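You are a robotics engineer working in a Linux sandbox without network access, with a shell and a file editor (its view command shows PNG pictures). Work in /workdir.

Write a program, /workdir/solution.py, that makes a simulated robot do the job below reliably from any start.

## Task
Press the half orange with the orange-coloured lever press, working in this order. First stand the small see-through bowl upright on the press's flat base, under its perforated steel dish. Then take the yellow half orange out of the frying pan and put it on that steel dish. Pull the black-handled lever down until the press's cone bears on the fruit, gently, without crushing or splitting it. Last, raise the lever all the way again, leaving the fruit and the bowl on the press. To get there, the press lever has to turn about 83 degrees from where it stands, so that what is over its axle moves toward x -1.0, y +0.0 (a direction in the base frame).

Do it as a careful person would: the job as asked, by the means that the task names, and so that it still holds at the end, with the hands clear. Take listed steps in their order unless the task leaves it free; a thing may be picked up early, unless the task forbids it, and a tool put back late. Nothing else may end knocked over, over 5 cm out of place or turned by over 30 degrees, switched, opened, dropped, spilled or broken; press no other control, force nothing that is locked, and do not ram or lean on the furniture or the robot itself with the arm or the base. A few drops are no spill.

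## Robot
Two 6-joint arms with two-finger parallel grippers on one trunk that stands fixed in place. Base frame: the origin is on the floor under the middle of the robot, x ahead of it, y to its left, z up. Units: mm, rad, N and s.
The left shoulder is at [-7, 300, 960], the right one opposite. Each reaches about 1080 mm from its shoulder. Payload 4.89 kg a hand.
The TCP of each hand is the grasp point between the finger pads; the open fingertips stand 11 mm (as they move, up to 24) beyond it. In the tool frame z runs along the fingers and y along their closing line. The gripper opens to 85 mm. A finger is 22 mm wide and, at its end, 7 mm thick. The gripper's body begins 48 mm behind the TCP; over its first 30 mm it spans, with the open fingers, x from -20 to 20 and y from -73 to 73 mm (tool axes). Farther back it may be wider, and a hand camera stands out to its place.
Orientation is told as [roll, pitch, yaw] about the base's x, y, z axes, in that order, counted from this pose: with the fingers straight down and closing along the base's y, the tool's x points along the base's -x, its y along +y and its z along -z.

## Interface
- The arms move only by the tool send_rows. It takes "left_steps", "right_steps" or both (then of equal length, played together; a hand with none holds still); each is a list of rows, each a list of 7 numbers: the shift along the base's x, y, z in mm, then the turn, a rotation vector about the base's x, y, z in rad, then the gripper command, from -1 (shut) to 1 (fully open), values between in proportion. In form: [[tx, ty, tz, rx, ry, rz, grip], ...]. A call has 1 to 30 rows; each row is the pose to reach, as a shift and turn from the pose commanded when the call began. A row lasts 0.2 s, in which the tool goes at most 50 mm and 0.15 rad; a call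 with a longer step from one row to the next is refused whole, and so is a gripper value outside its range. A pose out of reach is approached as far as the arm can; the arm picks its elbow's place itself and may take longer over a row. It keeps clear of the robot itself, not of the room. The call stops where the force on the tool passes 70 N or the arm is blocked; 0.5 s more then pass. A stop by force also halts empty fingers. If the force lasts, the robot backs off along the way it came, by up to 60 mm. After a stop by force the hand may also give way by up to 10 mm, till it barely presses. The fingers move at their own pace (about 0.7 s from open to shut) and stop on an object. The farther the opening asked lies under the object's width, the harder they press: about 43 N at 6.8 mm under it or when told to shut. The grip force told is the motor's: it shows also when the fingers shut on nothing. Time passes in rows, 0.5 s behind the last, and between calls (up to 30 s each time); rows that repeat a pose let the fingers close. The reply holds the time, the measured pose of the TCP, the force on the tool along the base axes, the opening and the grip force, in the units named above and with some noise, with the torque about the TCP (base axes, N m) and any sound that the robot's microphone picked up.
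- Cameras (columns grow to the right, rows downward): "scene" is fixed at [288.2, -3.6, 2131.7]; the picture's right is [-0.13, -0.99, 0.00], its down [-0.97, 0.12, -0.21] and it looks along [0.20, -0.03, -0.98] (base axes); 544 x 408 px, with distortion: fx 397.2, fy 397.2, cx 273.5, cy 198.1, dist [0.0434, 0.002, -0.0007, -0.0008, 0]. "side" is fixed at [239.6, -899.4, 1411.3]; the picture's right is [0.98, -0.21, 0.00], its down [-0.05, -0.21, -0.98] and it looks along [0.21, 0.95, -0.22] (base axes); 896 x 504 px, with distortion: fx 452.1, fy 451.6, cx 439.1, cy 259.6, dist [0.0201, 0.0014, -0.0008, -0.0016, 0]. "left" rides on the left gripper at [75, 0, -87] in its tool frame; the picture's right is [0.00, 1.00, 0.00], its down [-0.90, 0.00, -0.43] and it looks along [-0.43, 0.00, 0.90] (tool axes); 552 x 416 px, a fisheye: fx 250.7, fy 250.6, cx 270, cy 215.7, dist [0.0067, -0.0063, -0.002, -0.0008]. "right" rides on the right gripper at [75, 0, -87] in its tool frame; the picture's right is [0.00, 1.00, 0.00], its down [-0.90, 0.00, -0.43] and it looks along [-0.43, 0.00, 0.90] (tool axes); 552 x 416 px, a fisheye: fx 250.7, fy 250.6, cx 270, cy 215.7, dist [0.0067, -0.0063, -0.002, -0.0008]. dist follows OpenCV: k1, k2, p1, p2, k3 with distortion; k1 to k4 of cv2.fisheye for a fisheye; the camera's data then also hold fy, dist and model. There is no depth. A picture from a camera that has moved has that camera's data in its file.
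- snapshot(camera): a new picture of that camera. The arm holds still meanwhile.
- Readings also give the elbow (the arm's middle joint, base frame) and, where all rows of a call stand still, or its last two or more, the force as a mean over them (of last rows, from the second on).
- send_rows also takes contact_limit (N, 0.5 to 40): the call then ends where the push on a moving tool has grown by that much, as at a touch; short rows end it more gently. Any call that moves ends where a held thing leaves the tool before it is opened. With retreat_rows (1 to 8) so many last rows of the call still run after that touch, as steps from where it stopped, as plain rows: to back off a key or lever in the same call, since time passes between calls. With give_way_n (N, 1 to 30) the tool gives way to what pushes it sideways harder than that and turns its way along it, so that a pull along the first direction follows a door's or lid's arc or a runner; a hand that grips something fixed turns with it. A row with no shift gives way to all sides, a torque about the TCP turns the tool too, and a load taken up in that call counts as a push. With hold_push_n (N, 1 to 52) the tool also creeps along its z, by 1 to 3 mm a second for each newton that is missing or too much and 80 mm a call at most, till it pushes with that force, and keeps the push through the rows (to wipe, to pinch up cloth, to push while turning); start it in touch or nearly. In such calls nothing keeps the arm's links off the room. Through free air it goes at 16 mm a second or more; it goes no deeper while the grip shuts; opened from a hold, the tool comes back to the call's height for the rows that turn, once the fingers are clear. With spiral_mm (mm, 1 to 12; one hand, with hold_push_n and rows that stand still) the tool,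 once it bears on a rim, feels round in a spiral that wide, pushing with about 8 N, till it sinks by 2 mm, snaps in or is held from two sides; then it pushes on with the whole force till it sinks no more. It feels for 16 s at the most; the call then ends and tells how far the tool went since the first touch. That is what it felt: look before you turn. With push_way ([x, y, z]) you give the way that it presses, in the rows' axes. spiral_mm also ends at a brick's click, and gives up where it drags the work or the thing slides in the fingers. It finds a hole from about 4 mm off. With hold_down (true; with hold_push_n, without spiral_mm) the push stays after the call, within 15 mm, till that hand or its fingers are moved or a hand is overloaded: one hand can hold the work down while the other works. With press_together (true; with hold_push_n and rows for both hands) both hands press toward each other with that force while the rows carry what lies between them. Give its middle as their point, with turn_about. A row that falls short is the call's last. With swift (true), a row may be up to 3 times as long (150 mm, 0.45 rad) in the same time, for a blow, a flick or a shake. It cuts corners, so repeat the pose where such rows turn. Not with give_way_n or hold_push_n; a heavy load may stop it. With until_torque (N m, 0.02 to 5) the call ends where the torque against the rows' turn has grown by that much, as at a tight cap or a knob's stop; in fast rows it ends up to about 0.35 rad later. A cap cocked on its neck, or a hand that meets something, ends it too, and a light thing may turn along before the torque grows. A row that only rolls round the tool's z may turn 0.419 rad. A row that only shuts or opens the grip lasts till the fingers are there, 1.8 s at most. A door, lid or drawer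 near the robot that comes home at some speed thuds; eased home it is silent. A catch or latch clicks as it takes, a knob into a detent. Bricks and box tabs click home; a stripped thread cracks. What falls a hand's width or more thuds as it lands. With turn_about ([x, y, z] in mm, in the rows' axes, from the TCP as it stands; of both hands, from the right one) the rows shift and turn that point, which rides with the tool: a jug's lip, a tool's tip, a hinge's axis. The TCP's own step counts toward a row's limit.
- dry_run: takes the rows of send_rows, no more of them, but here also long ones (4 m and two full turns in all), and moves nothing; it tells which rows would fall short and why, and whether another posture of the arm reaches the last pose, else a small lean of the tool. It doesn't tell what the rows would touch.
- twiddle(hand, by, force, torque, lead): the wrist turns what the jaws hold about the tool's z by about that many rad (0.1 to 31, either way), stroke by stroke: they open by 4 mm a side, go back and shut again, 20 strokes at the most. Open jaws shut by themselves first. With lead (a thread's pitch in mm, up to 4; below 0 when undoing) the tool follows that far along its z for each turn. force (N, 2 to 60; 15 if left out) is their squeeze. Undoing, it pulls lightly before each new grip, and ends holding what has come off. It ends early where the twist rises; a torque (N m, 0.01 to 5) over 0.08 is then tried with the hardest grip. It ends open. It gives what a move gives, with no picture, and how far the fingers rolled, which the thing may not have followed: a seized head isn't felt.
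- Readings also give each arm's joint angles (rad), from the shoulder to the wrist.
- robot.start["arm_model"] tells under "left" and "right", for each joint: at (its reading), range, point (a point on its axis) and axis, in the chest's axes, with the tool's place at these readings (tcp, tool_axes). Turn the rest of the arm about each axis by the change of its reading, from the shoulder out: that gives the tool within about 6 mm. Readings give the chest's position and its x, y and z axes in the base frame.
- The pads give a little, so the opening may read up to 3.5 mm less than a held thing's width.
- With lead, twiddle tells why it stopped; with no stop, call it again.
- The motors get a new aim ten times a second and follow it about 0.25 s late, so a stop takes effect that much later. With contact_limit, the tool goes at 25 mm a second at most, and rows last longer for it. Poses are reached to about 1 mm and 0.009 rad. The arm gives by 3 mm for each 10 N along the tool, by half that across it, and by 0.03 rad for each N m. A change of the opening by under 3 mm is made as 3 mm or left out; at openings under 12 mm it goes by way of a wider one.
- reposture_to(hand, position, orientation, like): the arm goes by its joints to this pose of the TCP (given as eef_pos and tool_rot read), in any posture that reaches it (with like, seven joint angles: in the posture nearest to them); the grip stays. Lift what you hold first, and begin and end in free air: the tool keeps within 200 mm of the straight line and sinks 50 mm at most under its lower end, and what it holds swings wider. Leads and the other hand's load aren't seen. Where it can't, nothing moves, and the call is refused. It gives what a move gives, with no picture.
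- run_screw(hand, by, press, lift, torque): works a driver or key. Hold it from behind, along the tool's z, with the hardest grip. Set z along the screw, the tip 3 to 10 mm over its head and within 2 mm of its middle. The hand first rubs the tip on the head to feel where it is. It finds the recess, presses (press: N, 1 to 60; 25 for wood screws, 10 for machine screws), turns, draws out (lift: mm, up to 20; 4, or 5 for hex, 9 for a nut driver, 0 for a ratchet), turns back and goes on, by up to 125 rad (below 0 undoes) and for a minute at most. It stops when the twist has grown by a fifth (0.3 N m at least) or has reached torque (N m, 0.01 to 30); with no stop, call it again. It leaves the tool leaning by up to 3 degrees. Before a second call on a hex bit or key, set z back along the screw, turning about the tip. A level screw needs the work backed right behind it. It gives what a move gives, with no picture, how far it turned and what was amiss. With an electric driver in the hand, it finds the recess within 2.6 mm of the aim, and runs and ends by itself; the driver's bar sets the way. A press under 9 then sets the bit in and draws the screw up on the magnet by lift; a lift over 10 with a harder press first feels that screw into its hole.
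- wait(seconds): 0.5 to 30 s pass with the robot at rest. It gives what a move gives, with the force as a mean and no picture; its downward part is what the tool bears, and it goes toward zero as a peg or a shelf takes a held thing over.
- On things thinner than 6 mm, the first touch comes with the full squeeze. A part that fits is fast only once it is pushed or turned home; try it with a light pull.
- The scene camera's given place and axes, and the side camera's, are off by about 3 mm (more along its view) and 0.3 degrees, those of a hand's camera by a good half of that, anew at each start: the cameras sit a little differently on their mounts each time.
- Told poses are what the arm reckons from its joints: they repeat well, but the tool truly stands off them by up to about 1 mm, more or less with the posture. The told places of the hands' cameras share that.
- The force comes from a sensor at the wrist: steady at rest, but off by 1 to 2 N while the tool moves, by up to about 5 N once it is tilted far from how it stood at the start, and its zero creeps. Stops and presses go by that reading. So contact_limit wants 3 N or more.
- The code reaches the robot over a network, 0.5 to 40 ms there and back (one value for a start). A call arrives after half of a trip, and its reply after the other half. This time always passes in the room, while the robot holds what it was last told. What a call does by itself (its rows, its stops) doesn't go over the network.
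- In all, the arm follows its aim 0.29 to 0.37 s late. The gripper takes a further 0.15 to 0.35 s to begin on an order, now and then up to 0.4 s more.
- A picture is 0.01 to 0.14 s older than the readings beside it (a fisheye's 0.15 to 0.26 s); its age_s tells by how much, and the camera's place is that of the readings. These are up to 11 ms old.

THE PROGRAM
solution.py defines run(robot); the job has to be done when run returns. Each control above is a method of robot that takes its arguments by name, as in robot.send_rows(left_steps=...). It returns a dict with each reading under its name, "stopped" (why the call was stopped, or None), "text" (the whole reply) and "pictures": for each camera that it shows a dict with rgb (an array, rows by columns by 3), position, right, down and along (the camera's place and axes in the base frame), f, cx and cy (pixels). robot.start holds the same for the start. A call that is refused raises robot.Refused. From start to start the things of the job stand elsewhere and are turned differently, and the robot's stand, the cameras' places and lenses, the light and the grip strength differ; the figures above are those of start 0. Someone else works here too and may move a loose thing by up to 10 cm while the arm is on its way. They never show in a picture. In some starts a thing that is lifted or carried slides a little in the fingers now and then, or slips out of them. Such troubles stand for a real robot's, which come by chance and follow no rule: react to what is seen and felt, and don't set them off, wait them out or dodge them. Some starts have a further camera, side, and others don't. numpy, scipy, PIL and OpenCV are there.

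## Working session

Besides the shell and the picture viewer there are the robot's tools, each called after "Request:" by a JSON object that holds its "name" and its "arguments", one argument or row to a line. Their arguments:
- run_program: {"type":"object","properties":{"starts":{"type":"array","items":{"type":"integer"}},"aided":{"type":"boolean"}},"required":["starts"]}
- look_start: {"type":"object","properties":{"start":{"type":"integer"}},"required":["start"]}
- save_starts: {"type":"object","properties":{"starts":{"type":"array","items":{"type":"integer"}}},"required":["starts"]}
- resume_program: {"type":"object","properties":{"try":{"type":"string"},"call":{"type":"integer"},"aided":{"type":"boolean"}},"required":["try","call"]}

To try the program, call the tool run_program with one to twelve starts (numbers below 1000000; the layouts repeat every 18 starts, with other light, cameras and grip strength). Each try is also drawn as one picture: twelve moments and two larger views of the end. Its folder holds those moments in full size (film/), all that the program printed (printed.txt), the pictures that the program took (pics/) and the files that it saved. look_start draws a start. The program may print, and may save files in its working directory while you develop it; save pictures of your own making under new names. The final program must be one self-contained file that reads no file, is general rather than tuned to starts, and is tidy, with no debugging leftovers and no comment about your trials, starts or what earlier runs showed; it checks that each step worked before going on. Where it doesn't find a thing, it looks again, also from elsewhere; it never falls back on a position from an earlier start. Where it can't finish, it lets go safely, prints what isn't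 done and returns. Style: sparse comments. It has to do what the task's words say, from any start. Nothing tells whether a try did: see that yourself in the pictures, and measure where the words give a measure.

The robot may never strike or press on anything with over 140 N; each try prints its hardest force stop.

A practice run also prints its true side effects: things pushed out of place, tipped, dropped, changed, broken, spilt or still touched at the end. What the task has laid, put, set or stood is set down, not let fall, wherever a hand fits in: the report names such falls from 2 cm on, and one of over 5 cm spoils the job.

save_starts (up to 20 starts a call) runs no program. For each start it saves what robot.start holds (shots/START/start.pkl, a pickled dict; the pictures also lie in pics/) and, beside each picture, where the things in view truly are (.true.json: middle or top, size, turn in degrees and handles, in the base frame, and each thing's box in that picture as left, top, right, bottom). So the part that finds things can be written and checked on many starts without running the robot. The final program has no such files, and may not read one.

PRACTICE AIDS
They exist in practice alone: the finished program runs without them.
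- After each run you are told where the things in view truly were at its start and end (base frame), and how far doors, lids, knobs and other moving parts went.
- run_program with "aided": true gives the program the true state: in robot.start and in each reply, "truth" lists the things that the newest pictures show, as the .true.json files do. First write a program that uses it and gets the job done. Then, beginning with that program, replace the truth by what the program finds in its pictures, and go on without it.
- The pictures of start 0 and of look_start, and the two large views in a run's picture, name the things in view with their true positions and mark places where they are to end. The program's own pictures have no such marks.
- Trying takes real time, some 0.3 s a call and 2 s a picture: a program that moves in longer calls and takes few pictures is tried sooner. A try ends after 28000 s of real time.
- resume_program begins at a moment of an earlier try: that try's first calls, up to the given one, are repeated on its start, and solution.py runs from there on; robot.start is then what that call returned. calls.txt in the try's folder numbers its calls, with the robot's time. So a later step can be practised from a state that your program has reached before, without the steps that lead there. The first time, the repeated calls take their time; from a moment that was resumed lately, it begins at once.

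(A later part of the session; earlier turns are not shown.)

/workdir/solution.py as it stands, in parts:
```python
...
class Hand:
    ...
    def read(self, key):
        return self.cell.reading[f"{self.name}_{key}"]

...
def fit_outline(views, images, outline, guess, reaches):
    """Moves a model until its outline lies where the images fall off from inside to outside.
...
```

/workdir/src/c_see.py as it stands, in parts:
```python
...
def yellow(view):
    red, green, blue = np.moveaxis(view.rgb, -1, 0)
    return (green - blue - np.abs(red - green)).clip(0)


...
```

```bash
cd /workdir && cat mk.sh && grep -n "def see_held_fruit" -A45 src/c_see.py
```

```text
#!/bin/bash
# mk.sh [dev parts...]  builds solution.py from src/ plus optional dev parts
cd /workdir; cat src/?_*.py > solution.py; for p in "$@"; do cat dev/$p.py >> solution.py; done
208:def see_held_fruit(view, p, r):
209-    """The middle of the cut face of a fruit in an upright hand, and how far it has turned between the pads."""
210-    def outline(x, eye):
211-        return dome_outline(eye, x[:3], turn(np.sin(x[3] / FRUIT_RADIUS) * r[:, 1])[:, 2])
212-
213-    place, share = fit_outline([view], [yellow(view)], outline, np.r_[p + r @ (-3, 0, 14), 0], (12, 6, 2))
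214-    return (place[:3], abs(np.sin(place[3] / FRUIT_RADIUS))) if share > 0.45 else (p, 0.0)
```

```bash
cd /workdir && wc -l src/*.py && cat src/d_job.py
```

```text
  407 src/a_core.py
   83 src/b_view.py
  214 src/c_see.py
  519 src/d_job.py
 1223 total


# ---------------------------------------------------------------- the job

BOWL_PLACE = np.array([-6.0, 0.0, BASE_TOP + BOWL_HEIGHT])
FRUIT_PLACE = np.array([0.0, 0.0, DISH_TOP])
WALL_LEAN = np.radians(15)  # lean of the fingers at which the pinched bowl hangs level
PROP_TILT = np.radians(38)  # tilt of the fruit when it leans on the pan's wall
EDGE_GRIP = fingertip(64) + 0.7  # from the TCP to the cut face of a fruit that was pinched lying flat
FRUIT_PINCH, LEVER_PUSH = 8.5, 8.0  # N
FRUIT_STIFFNESS = 5.0  # N per mm between the pads
REST = np.array([-120.0, 120.0, 330.0]), FINGERS_DOWN
ATTEMPTS = 12


def choices(*ranges):
    return np.array(list(itertools.product(*ranges)), float).T


def rim_grip(rim, azimuth, sway, side, lean):
    azimuth, sway, side, lean = np.broadcast_arrays(azimuth, sway, side, lean)
    sway, side, lean = sway[..., None], side[..., None], lean[..., None]
    out, along = heading(azimuth), heading(azimuth + np.pi / 2)
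    down = -out * np.sin(lean) - Z * np.cos(lean)
    return rim + (BOWL_RADIUS - 1) * out - 4 * Z, axes_from(down * np.cos(sway) - along * np.sin(sway), side * along)


def on_edge(spot, axes, tilt):
    """Tips a grip from above so that the fruit stands over a spot with its low edge just off the floor."""
    axes = turn(tilt * unit(np.cross(Z, axes[..., 0]))) @ axes
    return backed((spot + (FRUIT_RADIUS * np.sin(tilt) + 1) * Z, axes), EDGE_GRIP)


def handle_grip(angle):
    line, across = lever_line(angle), lever_line(angle - np.pi / 2)
    z = unit(-Y - 0.18 * across - 0.47 * line)
    return PIVOT + LEVER_GRIP * line + 3 * z, axes_from(z, -line)


class Cell:
    def __init__(self, robot):
        self.robot, self.reading = robot, robot.start
        self.frame, self.room = Frame(), Room()
        self.hand, self.helper = Hand(self, "left"), Hand(self, "right")

    def snap(self, camera):
        return View(self.robot.snapshot(camera=camera)["pictures"][camera], self.frame)

    def look_at(self, target, size, distance, used, skip):
        """Takes a picture of a spot from a free place that is not near the used ones."""
        azimuth, rise, roll = choices(np.radians(range(0, 360, 30)), np.radians([30, 45, 60, 72, 84]),
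                                      np.radians(range(0, 360, 45)))
        away = heading(azimuth) * np.cos(rise)[:, None] + Z * np.sin(rise)[:, None]
        eyes = target + distance * away
        axes = axes_from(-away, heading(roll)) @ turn(0.14 * Y)
        poses = eyes - axes @ HAND_CAMERA, axes
        sight = self.room.in_sight(eyes[::8, None], target + size * ring(12), skip).mean(-1).repeat(8)
        p, r = self.hand.pose
        travel = norm(poses[0] - p) + TURN_MM * norm(turn_between(r, axes))
        gap = self.hand.clearance(poses)
        score = 100 * sight + 25 * rise + 0.5 * np.minimum(gap, 45) - 0.04 * travel - 1e3 * (gap < 18)
        for eye in used:
            score -= 60 * np.exp(-(norm(eyes - eye) / 110) ** 2)
        for index in np.argsort(-score)[:4]:
            if gap[index] >= 18 and self.hand.move(pick(poses, index)):
                break
        return self.snap("left")

    def search(self, name, notice, spots, size, distance):
        """Looks at one spot after another, each time from a new place, until the thing is noticed."""
        used = []
        for spot in spots:
            view = self.look_at(np.array(spot, float), size, distance, used, (name,))
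            used.append(view.eye)
            if notice(view):
                return
        raise Unfinished(f"the {name} is not to be seen")


class Job(Cell):
    def __init__(self, robot):
        super().__init__(robot)
        self.bowl = self.fruit = self.dome = self.lever = None
        self.steps = {"stand the bowl under the dish": self.place_bowl,
                      "put the fruit on the dish": self.place_fruit,
                      "press the fruit and raise the lever": self.press,
                      "leave bowl and fruit on the press": self.check}

    def find_press(self):
        pictures = [picture for name, picture in self.robot.start["pictures"].items() if name != "side"]
        for shift in ((0, 120, 0), (0, -180, 0), (-80, 120, 0), None):
            frame = spot_press(pictures)
            if frame is not None:
                frame, share = fit_press(pictures, frame)
                if share > 0.25:
                    self.frame = frame
                    return pictures
            if shift is None:
                raise Unfinished("the press is not to be seen")
            for hand in (self.hand, self.helper):
                hand.slide((hand.pose[0] + np.multiply(shift, (1, hand.side, 1)), hand.pose[1]), 20, touch=10)
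            pictures = [self.snap(camera).picture for camera in ("scene", "left", "right")]

    def survey(self):
        pictures = self.find_press()
        self.room.set_pan_anywhere()
        self.helper.move((np.array([-40.0, -215.0, 215.0]), axes_from(Y, Z)),
                         via=[(np.array([-180.0, -200.0, 390.0]), FINGERS_DOWN)])
        pictures.append(self.snap("right").picture)
        self.hand.move((np.array([0.0, 140.0, 340.0]), turn(-0.3 * Y) @ FINGERS_DOWN))
        pictures.append(self.snap("left").picture)
        from_hands = [picture for picture in pictures if picture.get("model") == "fisheye"]
        self.frame, share = fit_press(from_hands, self.frame)
        if share < 0.3:
            raise Unfinished("the press could not be measured")
        views = [View(picture, self.frame) for picture in pictures]
        lid = see_pot(views)
        if lid is not None:
            self.room.set_pot(lid)
        if not self.notice_pan(views[-1]):
            self.search("pan", self.notice_pan, [(110, y, PAN_RIM) for y in (300, 250, 400)], PAN_RADIUS, 280)
        self.notice_bowl(views[-1])
        self.notice_fruit(views[-1])

    def notice_pan(self, view):
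        rim = see_pan(view)
        if rim is not None:
            self.room.set_pan(rim)
        return rim is not None

    # ------------------------------------------------------------ bowl

    def notice_bowl(self, view):
        rim = see_bowl(view, self.room)
        if rim is not None:
            self.bowl = rim
            self.room.set_bowl(rim)
        return rim is not None

    def find_bowl(self):
        spots = [] if self.bowl is None else [self.bowl] * 2
        spots += [(x, y, BOWL_HEIGHT) for x, y in ((220, 80), (0, 40), (120, 100), (220, 80), (-20, 0))]
        self.search("bowl", self.notice_bowl, spots, BOWL_RADIUS, 290)

    def bowl_placed(self):
        return norm(self.bowl - BOWL_PLACE) < 20 and self.bowl[2] > BOWL_PLACE[2] - 1

    def bowl_route(self, option):
        """A path for the bowl from just above where it stands to just before its place, and the grip there."""
        hand, (azimuth, sway, side, _) = self.hand, option
        p, r = rim_grip(self.bowl, azimuth, sway, side, WALL_LEAN)
        wall = np.vstack([(radius + 2) * ring(20) - (depth - 2) * Z for radius, depth in BOWL_BODY])
        rim, upright = (self.bowl - p) @ r, r[2]

        def level_and_low(pose):
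            height = (pose[0] + pose[1] @ rim)[..., 2]
            return 12 * (1 - (pose[1] @ upright)[..., 2]) + 2e-5 * (height - 80) ** 2

        ends = np.radians(range(100, 231, 10))
        places = rim_grip(BOWL_PLACE + 6 * heading(ends), ends, sway, side, WALL_LEAN + 0.09)
        gap = hand.clearance(places, 8, ("base", "bowl"))
        end = np.argmax(gap - 4 * np.abs(ends - 2.8) - np.abs(ends - azimuth))
        place = pick(places, end)
        outside = place[0] + 28 * heading(ends[end]) + 16 * Z, place[1]
        turns = np.radians([165, 150, 145]) if azimuth > 1.7 else (azimuth, azimuth, (azimuth + ends[end]) / 2)
        spots = np.array([(140, 95, 140), (50, 95, 120), (-30, 60, 85)])
        via = [rim_grip(spot, angle, sway, side, WALL_LEAN)
               for spot, angle in zip(spots, turns) if spot[0] < self.bowl[0] - 30]
        load = np.c_[(self.bowl + wall - p) @ r, np.full(len(wall), 3.0)]
        with hand.carrying("bowl", load, 8):
            lifts = rim_grip(self.bowl + 7 * ring(12) + 22 * Z, np.full(12, azimuth), *option[1:])
            crowding = np.exp(-hand.gaps(lifts)[0] / 8).sum(-1)
            path = hand.plan(pick(lifts, crowding.argmin()), outside, via, level_and_low)
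        return path and (path, place, load)

    def bowl_grips(self):
        options = choices(np.radians(range(-90, 270, 10)), np.radians(range(-20, 21, 5)), (1, -1), np.radians([11, 15]))
        grips = rim_grip(self.bowl, *options)
        gap = np.min([self.hand.clearance(backed(grips, back), 38, ("counter", "base", "bowl"))
                      for back in (0, 25, 50)], 0)
        azimuth, sway, side, lean = options
        score = (np.minimum(gap, 28) - 20 * np.abs(sway + 0.1) - 25 * (WALL_LEAN - lean)
                 + 3 * side - 5 * np.abs(azimuth - 2.8))
        score[gap < 4] = -np.inf
        for _ in range(5):
            best = np.argmax(score)
            if score[best] == -np.inf:
                return
            yield options[:, best]
            score[(np.abs(azimuth - azimuth[best]) < 0.3) & (side == side[best])] = -np.inf

    def reach_bowl(self):
        """Hovers over the rim and looks once more; gives the grip and the route if the bowl is still there."""
        for ceiling, option in itertools.product((170, 400), self.bowl_grips()):
            route = self.bowl_route(option)
            if route and route[0][0][:, 2].max() < ceiling and self.hand.move(backed(rim_grip(self.bowl, *option), 50)):
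                expected, points = self.bowl, route[0][0]
                if self.notice_bowl(self.snap("left")) and norm(self.bowl - expected) < 8:
                    points += np.clip(1 - np.arange(len(points)) / 16, 0, 1)[:, None] * (self.bowl - expected)
                    return rim_grip(self.bowl, *option), route
                break
        return None

    def take_bowl(self, grip):
        hand = self.hand
        if hand.play(stack([hand.pose, backed(grip, 35), grip]), 5, touch=4):
            hand.grip(0)
            if 3 < hand.read("width") < 16:
                return True
            hand.grip(38)
        hand.slide(backed(hand.pose, 45), touch=8)
        return False

    def carry_bowl(self, path, place, load):
        hand = self.hand
        with hand.carrying("bowl", load):
            return (hand.slide(pick(path, 0), touch=8) and hand.follow(path)
                    and hand.slide(raised(place, 3), step=3, touch=5))

    def release_bowl(self):
        hand = self.hand
        if hand.read("width") > 3:
            hand.slide(raised(hand.pose, 35 - hand.pose[0][2]), step=2, touch=3.5)
        hand.grip(24)
        p, r = hand.pose
        out = unit(r[:, 1] * (1, 1, 0)) * -np.sign(r[2, 1])
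        self.bowl = p - (BOWL_RADIUS - 1) * out + 4 * Z
        self.room.set_bowl(self.bowl)
        tipping = [turn(angle * np.cross(Z, out)) @ r for angle in (0.25, 0.4)]
        if not hand.move(backed((p + 22 * Z, tipping[1]), 45), via=[(p + 16 * Z + 2 * out, tipping[0])]):
            hand.slide(backed(hand.pose, 45), touch=6)
        self.bowl[2] = self.room.floor(self.bowl * (1, 1, 0)) + BOWL_HEIGHT

    def place_bowl(self):
        for attempt in itertools.count():
            self.find_bowl()
            if self.bowl_placed():
                return
            if attempt == ATTEMPTS:
                raise Unfinished("the bowl could not be brought to its place")
            self.hand.grip(38)
            reached = self.reach_bowl()
            if reached and self.take_bowl(reached[0]):
                try:
                    self.carry_bowl(*reached[1])
                finally:
                    self.release_bowl()

    # ------------------------------------------------------------ fruit

    def notice_fruit(self, view):
        self.notice_pan(view)
        seen = see_upturned_fruit(view, self.room) or see_fruit(view, self.room)
        if seen is not None:
            self.fruit, self.dome = seen
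            self.room.set_fruit(self.fruit)
        return seen is not None

    def find_fruit(self):
        pan = self.room.pan - 30 * Z
        spots = [] if self.fruit is None else [self.fruit + 15 * Z] * 2
        spots += [pan, pan, (0, 60, 60), (220, 80, 20), (0, 240, STOVE_TOP), FRUIT_PLACE + 15 * Z]
        self.search("fruit", self.notice_fruit, spots, FRUIT_RADIUS, 230)

    def fruit_placed(self):
        return norm(self.fruit - FRUIT_PLACE) < 8 and self.dome[2] > 0.95

    def flat_in_pan(self):
        return self.dome[2] > 0.99 and self.room.floor(self.fruit) == PAN_FLOOR

    def dome_grip(self, point, axis, width, propping=False):
        """The freest grip along a dome's axis with the fingers closing along a level line."""
        hand, axes = self.hand, axes_from(np.tile(-axis, (36, 1)), ring(36))
        grips = np.tile(point, (36, 1)), axes
        score = np.min([hand.clearance(backed(grips, back), width, ("fruit",)) for back in (12, 30, 50)], 0)
        score += np.minimum(hand.gaps(backed(grips, 40), width, ("fruit",))[0].min(-1), 30)
        if propping:
            middle = np.r_[self.room.pan[:2], PAN_FLOOR]
            gap = np.min([hand.clearance(on_edge(middle - reach * ring(36), axes, PROP_TILT), 64, ("fruit",))
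                          for reach in (45, 66)], 0)
            score += 3 * np.minimum(gap, 14)
        return pick(grips, np.argmax(score - 3 * norm(turn_between(FINGERS_DOWN, axes)) - 200 * np.abs(axes[:, 2, 1])))

    def slanting_grip(self, face, slants, down=-Z):
        """The freest grip across a cut face with the hand at a slant, the camera on top where that is positive."""
        azimuth, slant = choices(np.radians(range(-140, 141, 10)), np.radians(slants))
        axes = turn(-azimuth[:, None] * down) @ axes_from(down, -X) @ turn(slant[:, None] * Y)
        grips = backed((face, axes), 6)
        gap = np.min([self.hand.clearance(backed(grips, back), 85, ("fruit",)) for back in (0, 25, 50)], 0)
        variety = np.random.uniform(0, 3, len(gap))  # so that another attempt comes from another side
        return pick(grips, np.argmax(np.minimum(gap, 12) + 40 * np.abs(slant) - 2 * np.abs(azimuth) + variety))

    def pinch(self):
        """Closes on the fruit firmly enough to lift it and too lightly to hurt it."""
        hand, width = self.hand, 2 * FRUIT_RADIUS - 6.5
        for _ in range(3):
            hand.grip(width)
            force = hand.read("gripper_force")
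            if not 1 < force < FRUIT_PINCH:
                return force > 1
            unsqueezed = hand.read("width") + force / FRUIT_STIFFNESS
            hand.grip(width + 7)
            # Jaws that barely reach the fruit chatter on it, so they aim well under its width.
            width = min(max(unsqueezed - 5.8, 2 * FRUIT_RADIUS - 9.5), width - 1)
        return False

    def holds_fruit(self):
        return self.hand.read("gripper_force") > 2

    def reach_fruit(self, grip):
        """Hovers with open fingers and looks once more; True if the fruit still lies there."""
        expected = self.fruit
        self.hand.grip(85)
        seen = self.hand.move(backed(grip, 45)) and self.notice_fruit(self.snap("left"))
        return seen and norm(self.fruit - expected) < 10

    def leave_fruit(self):
        self.hand.grip(85)
        self.hand.slide(backed(self.hand.pose, 45), touch=8)

    def take_fruit(self):
        hand = self.hand
        grip = self.dome_grip(self.fruit + fingertip(76) * self.dome, self.dome, 85, self.flat_in_pan())
        if not self.reach_fruit(grip):
            return False
        grip = self.fruit + fingertip(76) * self.dome, axes_from(-self.dome, grip[1][:, 0])
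        if hand.play(stack([hand.pose, backed(grip, 30), backed(grip, 20)]), 5, touch=4):
            hand.grip(76)
            hand.slide(backed(grip, -8), step=1, touch=3)
            if (hand.pose[0] - grip[0]) @ self.dome < 8:
                hand.slide(backed(hand.pose, fingertip(64) - fingertip(76) - 1))
                if self.pinch():
                    return True
        self.leave_fruit()
        return False

    def turn_fruit_over(self):
        """Takes an upturned fruit at a slant and lays it on the dish with a level hand, so that it tips face down."""
        hand = self.hand
        grip = self.slanting_grip(self.fruit, range(30, 56, 5), self.dome)
        if not self.reach_fruit(grip):
            return
        grip = backed((self.fruit, grip[1]), 6)
        if hand.play(stack([hand.pose, backed(grip, 35), grip]), 5, touch=4):
            hand.grip(76)
            if self.pinch():
                place = backed(self.slanting_grip(FRUIT_PLACE + 42 * Z, (-80, -85, -90)), -7)
                upright = raised((grip[0], axes_from(-Z, grip[1][:, 0])), 80)
                try:
                    with hand.carrying("fruit", np.array([[0, 0, 6, FRUIT_RADIUS]])):
                        if hand.slide(raised(hand.pose, 12), touch=6) and self.holds_fruit():
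                            hand.move(place, [upright, raised(backed(place, 70), 30)])
                finally:
                    self.release_fruit()
                return
        self.leave_fruit()

    def deepen_grip(self):
        """Lying flat, the fruit is only caught by its edge: lean it on the pan's wall and reach further round it."""
        hand = self.hand
        p, r = hand.pose
        face, out = p + EDGE_GRIP * r[:, 2], unit(-r[:, 0] * (1, 1, 0))
        middle = np.r_[self.room.pan[:2], face[2]]
        path = [on_edge(face + part * (middle + 66 * out - face), r, part * PROP_TILT) for part in np.linspace(0, 1, 5)]
        if not hand.play(stack([hand.pose, *path]), 6, touch=6):
            return False
        hand.slide(on_edge(middle + 84 * out, r, PROP_TILT), step=2, touch=4)
        free = hand.force[2]
        for _ in range(3):
            hand.slide(raised(hand.pose, -1.5))
            if hand.force[2] > free + 1.2:
                break
        hand.grip(2 * FRUIT_RADIUS + 1)
        hand.slide((hand.pose[0] + 2.5 * out - 8 * Z, hand.pose[1]), step=1, touch=4)
        return self.pinch()

    def lift_fruit(self):
        p, r = self.hand.pose
        inward = -r[:, 2] * (1, 1, 0)
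        level = p + 20 * Z + 90 * inward, axes_from(-Z, r[:, 0])
        return self.hand.play(stack([(p, r), (p + 6 * Z + 16 * inward, r), level]), 5, touch=6) and self.holds_fruit()

    def fruit_hangs_level(self):
        """A fruit that has turned between the pads is top-heavy and may swing out of them."""
        return see_held_fruit(self.snap("left"), *self.hand.pose)[1] < 0.3

    def carry_fruit(self):
        hand = self.hand
        depth = fingertip(65) - 6
        place = self.dome_grip(FRUIT_PLACE + fingertip(65) * Z, Z, 72)
        over = raised(hand.pose, max(place[0][2] + 22 - hand.pose[0][2], 25))
        with hand.carrying("fruit", np.array([(*(26 * way[:2]), depth, 8) for way in ring(10)])):
            if not hand.move(raised(place, 14), [over], lambda pose: 12 * (1 + pose[1][..., 2, 2])):
                return
        face, _ = see_held_fruit(self.snap("left"), *hand.pose)
        hand.slide((hand.pose[0] + np.clip(FRUIT_PLACE - face, -8, 8) * (1, 1, 0), place[1]))

    def release_fruit(self):
        hand = self.hand
        p, r = hand.pose
        self.fruit = np.r_[p[:2], self.room.floor(p)]
        if self.holds_fruit():
            hand.slide(raised(hand.pose, self.fruit[2] + 6 - p[2]), step=1.5, touch=3)
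        hand.grip(76)
        hand.slide(backed(hand.pose, 38), touch=8)
        self.room.set_fruit(self.fruit)

    def place_fruit(self):
        for attempt in itertools.count():
            self.find_fruit()
            if self.fruit_placed():
                return
            if attempt == ATTEMPTS:
                raise Unfinished("the fruit could not be brought to its place")
            if self.dome[2] < 0:
                self.turn_fruit_over()
            elif self.take_fruit():
                try:
                    lifted = (not self.flat_in_pan() or self.deepen_grip()) and self.lift_fruit()
                    if lifted and (attempt >= ATTEMPTS // 2 or self.fruit_hangs_level()):
                        self.carry_fruit()
                finally:
                    self.release_fruit()

    # ------------------------------------------------------------ lever

    def find_lever(self):
        def notice(view):
            self.lever = see_lever(view)
            return self.lever is not None

        if not notice(self.snap("right")):
            self.search("lever", notice, [PIVOT + 120 * lever_line(angle) for angle in (1.5, 1.0, 0.4)], 40, 300)
        if abs(self.lever - LEVER_UP) < 0.05:
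            self.lever = LEVER_UP
        self.room.set_lever(self.lever)

    def swing(self, angle, step, touch):
        arc = np.linspace(self.lever, angle, int(abs(angle - self.lever) / 0.03) + 2)
        done = self.hand.play(stack([handle_grip(part) for part in arc]), step, touch)
        self.hand.grip(self.hand.opening)
        x, _, z = backed(self.hand.pose, 3)[0] - PIVOT
        self.lever = np.arctan2(z, -x)
        return done

    def take_lever(self):
        hand = self.hand
        self.find_lever()
        hand.grip(70)
        if not hand.move(backed(handle_grip(self.lever), 60)):
            return False
        if not hand.slide(handle_grip(self.lever), touch=5):
            hand.slide(backed(handle_grip(self.lever), 60), touch=8)
            return False
        hand.grip(34)
        return True

    def lower_lever(self):
        """Brings the cone down on the fruit and holds a light push on it."""
        hand = self.hand
        if not self.swing(np.radians(22), 10, 12):
            return False
        free = hand.force[2]
        for _ in range(20):
            push = hand.force[2] - free
            if push > LEVER_PUSH - 1:
                self.reading = self.robot.wait(seconds=2)
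                return self.lever < np.radians(17)
            if push < 2 and self.lever > np.radians(13.5):
                self.swing(np.radians(4), 2, 4)
            else:
                self.swing(self.lever - min((LEVER_PUSH - push) / 2.5, 1.5) / LEVER_GRIP, 2, None)
        return False

    def raise_lever(self):
        self.swing(self.lever + 0.25, 3, None)
        self.swing(LEVER_UP - 0.06, 10, 12)
        self.swing(LEVER_UP + 0.06, 2, 4)
        self.hand.grip(70)
        self.hand.slide(backed(self.hand.pose, 70), touch=8)
        self.find_lever()

    def press(self):
        pressed = False
        for _ in range(4):
            if not pressed and not (self.notice_bowl(self.snap("right")) and self.bowl_placed()):
                self.place_bowl()
            if self.take_lever():
                try:
                    pressed = pressed or self.lower_lever()
                finally:
                    self.raise_lever()
                if pressed and self.lever == LEVER_UP:
                    return
                if not pressed:
                    self.place_fruit()
        raise Unfinished("the lever is not all the way up" if pressed else "the cone did not come to bear on the fruit")

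    def check(self):
        self.find_fruit()
        if norm(self.fruit - FRUIT_PLACE) > 15:
            self.place_fruit()
        self.place_bowl()

    def withdraw(self):
        if self.room.pan is not None:
            self.hand.move(REST)


def run(robot):
    job = Job(robot)
    try:
        job.survey()
        for name, step in list(job.steps.items()):
            step()
            del job.steps[name]
    except (Unfinished, robot.Refused) as trouble:
        print(f"Not done: {'; '.join(job.steps)} ({trouble})")
    job.withdraw()
```

```bash
cd /workdir && python - <<'E'
p='src/c_see.py'
s=open(p).read()
old="""    place, share = fit_outline([view], [yellow(view)], outline, np.r_[p + r @ (-3, 0, 14), 0], (12, 6, 2))
"""
new="""    tint = yellow(view).clip(0.03, 0.1)
    place, share = fit_outline([view], [tint], outline, np.r_[p + r @ (-3, 0, 14), 0], (12, 6, 2))
"""
assert old in s
open(p,'w').write(s.replace(old,new))
E
./mk.sh && awk 'length>120' solution.py; python -c "import solution" && cp solution.py sol_v6.py && rm -rf src_v6 && cp -r src src_v6 && cat src/c_see.py
```

```text
def orange(view):
    red, green, blue = np.moveaxis(view.rgb, -1, 0)
    return np.minimum(red - blue, 2 * (red - green)).clip(0)


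def press_outline(place, eye):
    frame = Frame(place[:3], place[3] / TURN_MM)
    eye = frame.from_base(eye)
    points, normals = [], []
    for out in (X, Y, -X, -Y):
        along = np.cross(Z, out)
        facing = (eye - BASE_MIDDLE - out * BASE_HALF) @ out > 0
        edge = BASE_MIDDLE + (out + (-Z if facing else Z) + np.linspace(-0.85, 0.85, 20)[:, None] * along) * BASE_HALF
        points.append(edge)
        normals.append(unit(np.cross(edge - eye, along)))
    return frame.to_base(np.vstack(points)), np.vstack(normals) @ frame.axes.T


def spot_press(pictures):
    """Votes for the orange base plate over places, heights and headings."""
    views = [View(picture, Frame()) for picture in pictures]
    masks = [view.tinted((12, 33), 0.42, 0.4) for view in views]
    cells = grid((-144, -144), (145, 145), 6, 0)
    best, most = None, 0.7
    for z in range(700, 1010, 10):
        plane = grid((150, -700), (1100, 500), 6, z + BASE_MIDDLE[2])
        votes = sum(view.sample(mask, plane) for view, mask in zip(views, masks))
        for yaw in np.radians(range(-40, 41, 10)):
            beyond = (np.abs(cells @ turn(yaw * Z)) - BASE_HALF)[..., :2].max(-1)
            inside, around = beyond < 0, (beyond > 3) & (beyond < 27)
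            score = cv2.filter2D(votes, -1, np.float32(inside / inside.sum() - around / around.sum()))
            if score.max() > most:
                most = score.max()
                best = Frame(plane.reshape(-1, 3)[score.argmax()] - turn(yaw * Z) @ BASE_MIDDLE, yaw)
    return best


def fit_press(pictures, frame):
    views = [View(picture, Frame()) for picture in pictures]
    place, share = fit_outline(views, [orange(view) for view in views], press_outline,
                               np.r_[frame.origin, frame.yaw * TURN_MM], (10, 6, 3, 2))
    return Frame(place[:3], place[3] / TURN_MM), share


def thin_lines(view, low, high, z):
    """Evidence of thin dark and thin bright lines on a level plane, for each way across them."""
    flat = view.sample(np.log(view.rgb.mean(-1) + 0.15), grid(low, high, 1, z))
    cells = grid((-12, -12), (13, 13), 1, 0)
    lines = []
    for way in ring(48)[:24]:
        kernel = np.exp(-(cells @ way / 0.8) ** 2 - (cells @ np.cross(Z, way) / 6) ** 2)
        line = cv2.filter2D(flat, -1, np.float32(kernel / kernel.sum()))
        sides = [cv2.warpAffine(line, np.c_[np.eye(2), shift * way[1::-1]], line.shape[::-1]) for shift in (-3, 3)]
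        lines.append([np.minimum(*sides) - line, line - np.maximum(*sides)])
    lines = np.clip(lines, 0, None)
    lines /= lines.max(0) + 0.015
    lines -= lines.mean(0)

    def evidence(way, bright, points):
        where = np.float32(points[..., 1::-1] - low[::-1])
        return cv2.remap(lines[way % 24, bright], where, None, cv2.INTER_LINEAR)
    return evidence


def peak(places, scores, width):
    """The best place, refined by the scores around it, and its score."""
    places, scores = places.reshape(-1, 3), scores.ravel()
    near = norm(places - places[scores.argmax()]) < width
    return np.average(places[near], 0, np.exp(12 * scores[near] / max(scores.max(), 1e-3))), scores.max()


def see_bowl(view, room):
    """The rim's middle. The bowl shows as a dark line round its near wall and a bright one on its far lip."""
    found = []
    for low, high, floor in (((-90, -65), (300, 135), 0), ((-85, -72), (85, 73), BASE_TOP)):
        rims = grid(low, high, 2, floor + BOWL_HEIGHT)
        evidence = thin_lines(view, np.subtract(low, 90), np.add(high, 90), floor + BOWL_HEIGHT)
        toward = (view.eye - rims) * (1, 1, 0)
        radius, depth = np.transpose(BOWL_BODY)
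        sunk = depth / (view.eye[2] - floor - BOWL_HEIGHT + depth)
        scores = 0
        for k, way in enumerate(ring(48)):
            widest = np.argmax((toward @ way)[..., None] * sunk + radius * (1 - sunk), -1)[..., None]
            wall = rims + toward * sunk[widest] + (radius * (1 - sunk))[widest] * way
            near = 1.5 * (toward @ way) / (norm(toward) + 1)
            scores += np.clip(0.4 + near, 0.4, 1) * evidence(k, 0, wall) / 48
            scores += np.clip(0.25 - near, 0.5, 1) * evidence(k, 1, rims + 60.2 * way) / 48
        likely = (scores > 0.09) & ((np.abs(rims - BASE_MIDDLE) < BASE_HALF)[..., :2].all(-1) == (floor > 0))
        body = rims[likely][:, None] + np.vstack([56 * ring(16), -20 * Z])
        skip = ("counter", "base", "bowl", "fruit")
        likely[likely] = ((room.distance(body, skip).min(-1) > -5)
                          & (room.in_sight(view.eye, body[:, :16:2], skip).mean(-1) > 0.45))
        found.append(peak(rims, scores * likely, 7))
    rim, score = max(found, key=lambda item: item[1])
    return rim if score > 0.135 else None


def see_pan(view):
    """The middle of the frying pan's bright rim."""
    low, high = np.array([-30, 190]), np.array([260, 480])
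    rims = grid(low, high, 2, PAN_RIM)
    evidence = thin_lines(view, low - 120, high + 120, PAN_RIM)
    rim, score = peak(rims, np.mean([evidence(k, 1, rims + PAN_RADIUS * way) for k, way in enumerate(ring(48))], 0), 7)
    return rim if score > 0.17 else None


def see_pot(views):
    plane = grid((-200, -200), (450, 300), 3, POT_LID - 12)
    votes = sum(view.sample(view.tinted((34, 47), 0.3, 0.3), plane) for view in views)
    radius = norm(grid((-78, -78), (79, 79), 3, 0))
    inside, around = radius < POT_RADIUS - 3, (radius > POT_RADIUS + 5) & (radius < 78)
    lid, score = peak(plane, cv2.filter2D(votes, -1, np.float32(inside / inside.sum() - around / around.sum())), 20)
    return lid + 12 * Z if score > 0.8 else None


def see_lever(view):
    """The angle of the lever's handle, from the orange arm that carries it."""
    angles = np.radians(np.arange(0, 110, 0.5))
    line, across = (np.array([lever_line(angle + extra) for angle in angles])[:, None] for extra in (0, np.pi / 2))
    arm = PIVOT + np.linspace(115, 175, 16)[:, None] * line
    left, middle, right = (view.sample(orange(view), arm + side * across).mean(-1) for side in (-22, 0, 22))
    scores = (middle - np.maximum(left, right)).clip(0)
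    return np.average(angles, 0, (scores - 0.6 * scores.max()).clip(0)) + 0.04 if scores.max() > 0.15 else None


def yellow(view):
    red, green, blue = np.moveaxis(view.rgb, -1, 0)
    return (green - blue - np.abs(red - green)).clip(0)


def dome_outline(eye, face, axis, swell=0.0):
    sine = min(FRUIT_RADIUS / norm(face - eye), 0.9)
    normals = (np.sqrt(1 - sine ** 2) * ring(60) - sine * Z) @ axes_from(face - eye, X + 0.1 * Y).T
    ways = unit(normals - 0.999 * axis * np.minimum(normals @ axis, 0)[:, None])
    return face + (FRUIT_RADIUS - 0.4 + swell) * ways, normals


def fruit_guesses(view, room, hues, saturation, height):
    """Rough middles of the coloured patches that have the fruit's size at a given height over some floor."""
    tinted, green = view.tinted(hues, saturation, 0.1) > 0, view.rgb[..., 1]
    for dimmest in (0.5, 0.25):
        mask = tinted & (green > dimmest * np.percentile(np.r_[0, green[tinted]], 90))
        mask = cv2.morphologyEx(np.uint8(mask), cv2.MORPH_OPEN, np.ones((3, 3)))
        contours, _ = cv2.findContours(mask, cv2.RETR_EXTERNAL, cv2.CHAIN_APPROX_NONE)
        for contour in sorted(contours, key=cv2.contourArea, reverse=True)[:3]:
            rays = view.ray(contour[:, 0])
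            way = unit(rays.mean(0))
            for floor in (PAN_FLOOR, DISH_TOP, STOVE_TOP, BASE_TOP, 0):
                distance = (floor + height - view.eye[2]) / way[2]
                middle = view.eye + distance * way
                radius = distance * np.percentile(norm(rays - way), 75)
                if 25 < radius < 44 and distance < 600 and room.floor(middle) == floor:
                    yield middle, floor


def lying(place, floor):
    """A half fruit on its cut face at x, y; a third value allows for blur at its edge."""
    return np.r_[place[:2], floor], Z, 1.2 * np.sin(place[2])


def upturned(place, floor):
    """The same on its dome; two further values, if given, tilt it."""
    tilt = np.pad(place[3:], (0, 6 - len(place))) / FRUIT_RADIUS
    return np.r_[place[:2], floor + FRUIT_HEIGHT], -turn(tilt)[:, 2], 1.2 * np.sin(place[2])


def leaning(place, floor):
    """A half fruit at x, y with its low edge on the floor, tilted by two more values."""
    tilt = np.r_[place[2:], 0] / FRUIT_RADIUS
    return np.r_[place[:2], floor + FRUIT_RADIUS * np.sin(min(norm(tilt), np.pi / 2))], turn(tilt)[:, 2]


def see_fruit(view, room):
    """The middle of the cut face and the axis of the dome."""
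    image, best, most = yellow(view), None, 0.55
    models = [(lying, [0], 0.0)] + [(leaning, 24 * way[:2], 0.12) for way in ring(6)]
    guesses = fruit_guesses(view, room, (46, 72), 0.45, 12)
    for (model, extra, doubt), (middle, floor) in itertools.product(models, guesses):
        face, axis = model(np.r_[0, 0, extra], floor)[:2]
        start = middle + (view.eye - middle) * (face[2] - floor) / (view.eye[2] - middle[2]) - 10 * axis
        place, share = fit_outline([view], [image], lambda x, eye: dome_outline(eye, *model(x, floor)),
                                   np.r_[start[:2], extra], (10, 5, 2))
        face, axis = model(place, floor)[:2]
        if share - doubt > most and (model is lying or axis[2] < 0.975):
            best, most = (face, axis), share - doubt
        if most > 0.87:
            break
    return best


def see_upturned_fruit(view, room):
    """The same for a fruit that lies on its dome and shows its orange flesh, on which there may be glare."""
    red, green, blue = np.moveaxis(view.rgb, -1, 0)
    image, best, most = np.maximum(1.5 * green - blue - 0.5 * red, green - 0.72).clip(0, 0.1), None, 0.8
    for saturation in (0.6, 0.3):
        for middle, floor in fruit_guesses(view, room, (28, 44), saturation, FRUIT_HEIGHT):
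            for tilt, doubt in [([], 0.0)] + [(16 * way[:2], 0.06) for way in ring(4) if floor == PAN_FLOOR]:
                place, share = fit_outline([view], [image], lambda x, eye: dome_outline(eye, *upturned(x, floor)),
                                           np.r_[middle[:2], 0, tilt], (12, 5, 2))
                face, axis = upturned(place, floor)[:2]
                if share - doubt > most and axis[2] < -0.6 and (face - view.eye) @ axis > 0:
                    best, most = (face, axis), share - doubt
    return best


def see_held_fruit(view, p, r):
    """The middle of the cut face of a fruit in an upright hand, and how far it has turned between the pads."""
    def outline(x, eye):
        return dome_outline(eye, x[:3], turn(np.sin(x[3] / FRUIT_RADIUS) * r[:, 1])[:, 2])

    tint = yellow(view).clip(0.03, 0.1)
    place, share = fit_outline([view], [tint], outline, np.r_[p + r @ (-3, 0, 14), 0], (12, 6, 2))
    return (place[:3], abs(np.sin(place[3] / FRUIT_RADIUS))) if share > 0.45 else (p, 0.0)
```

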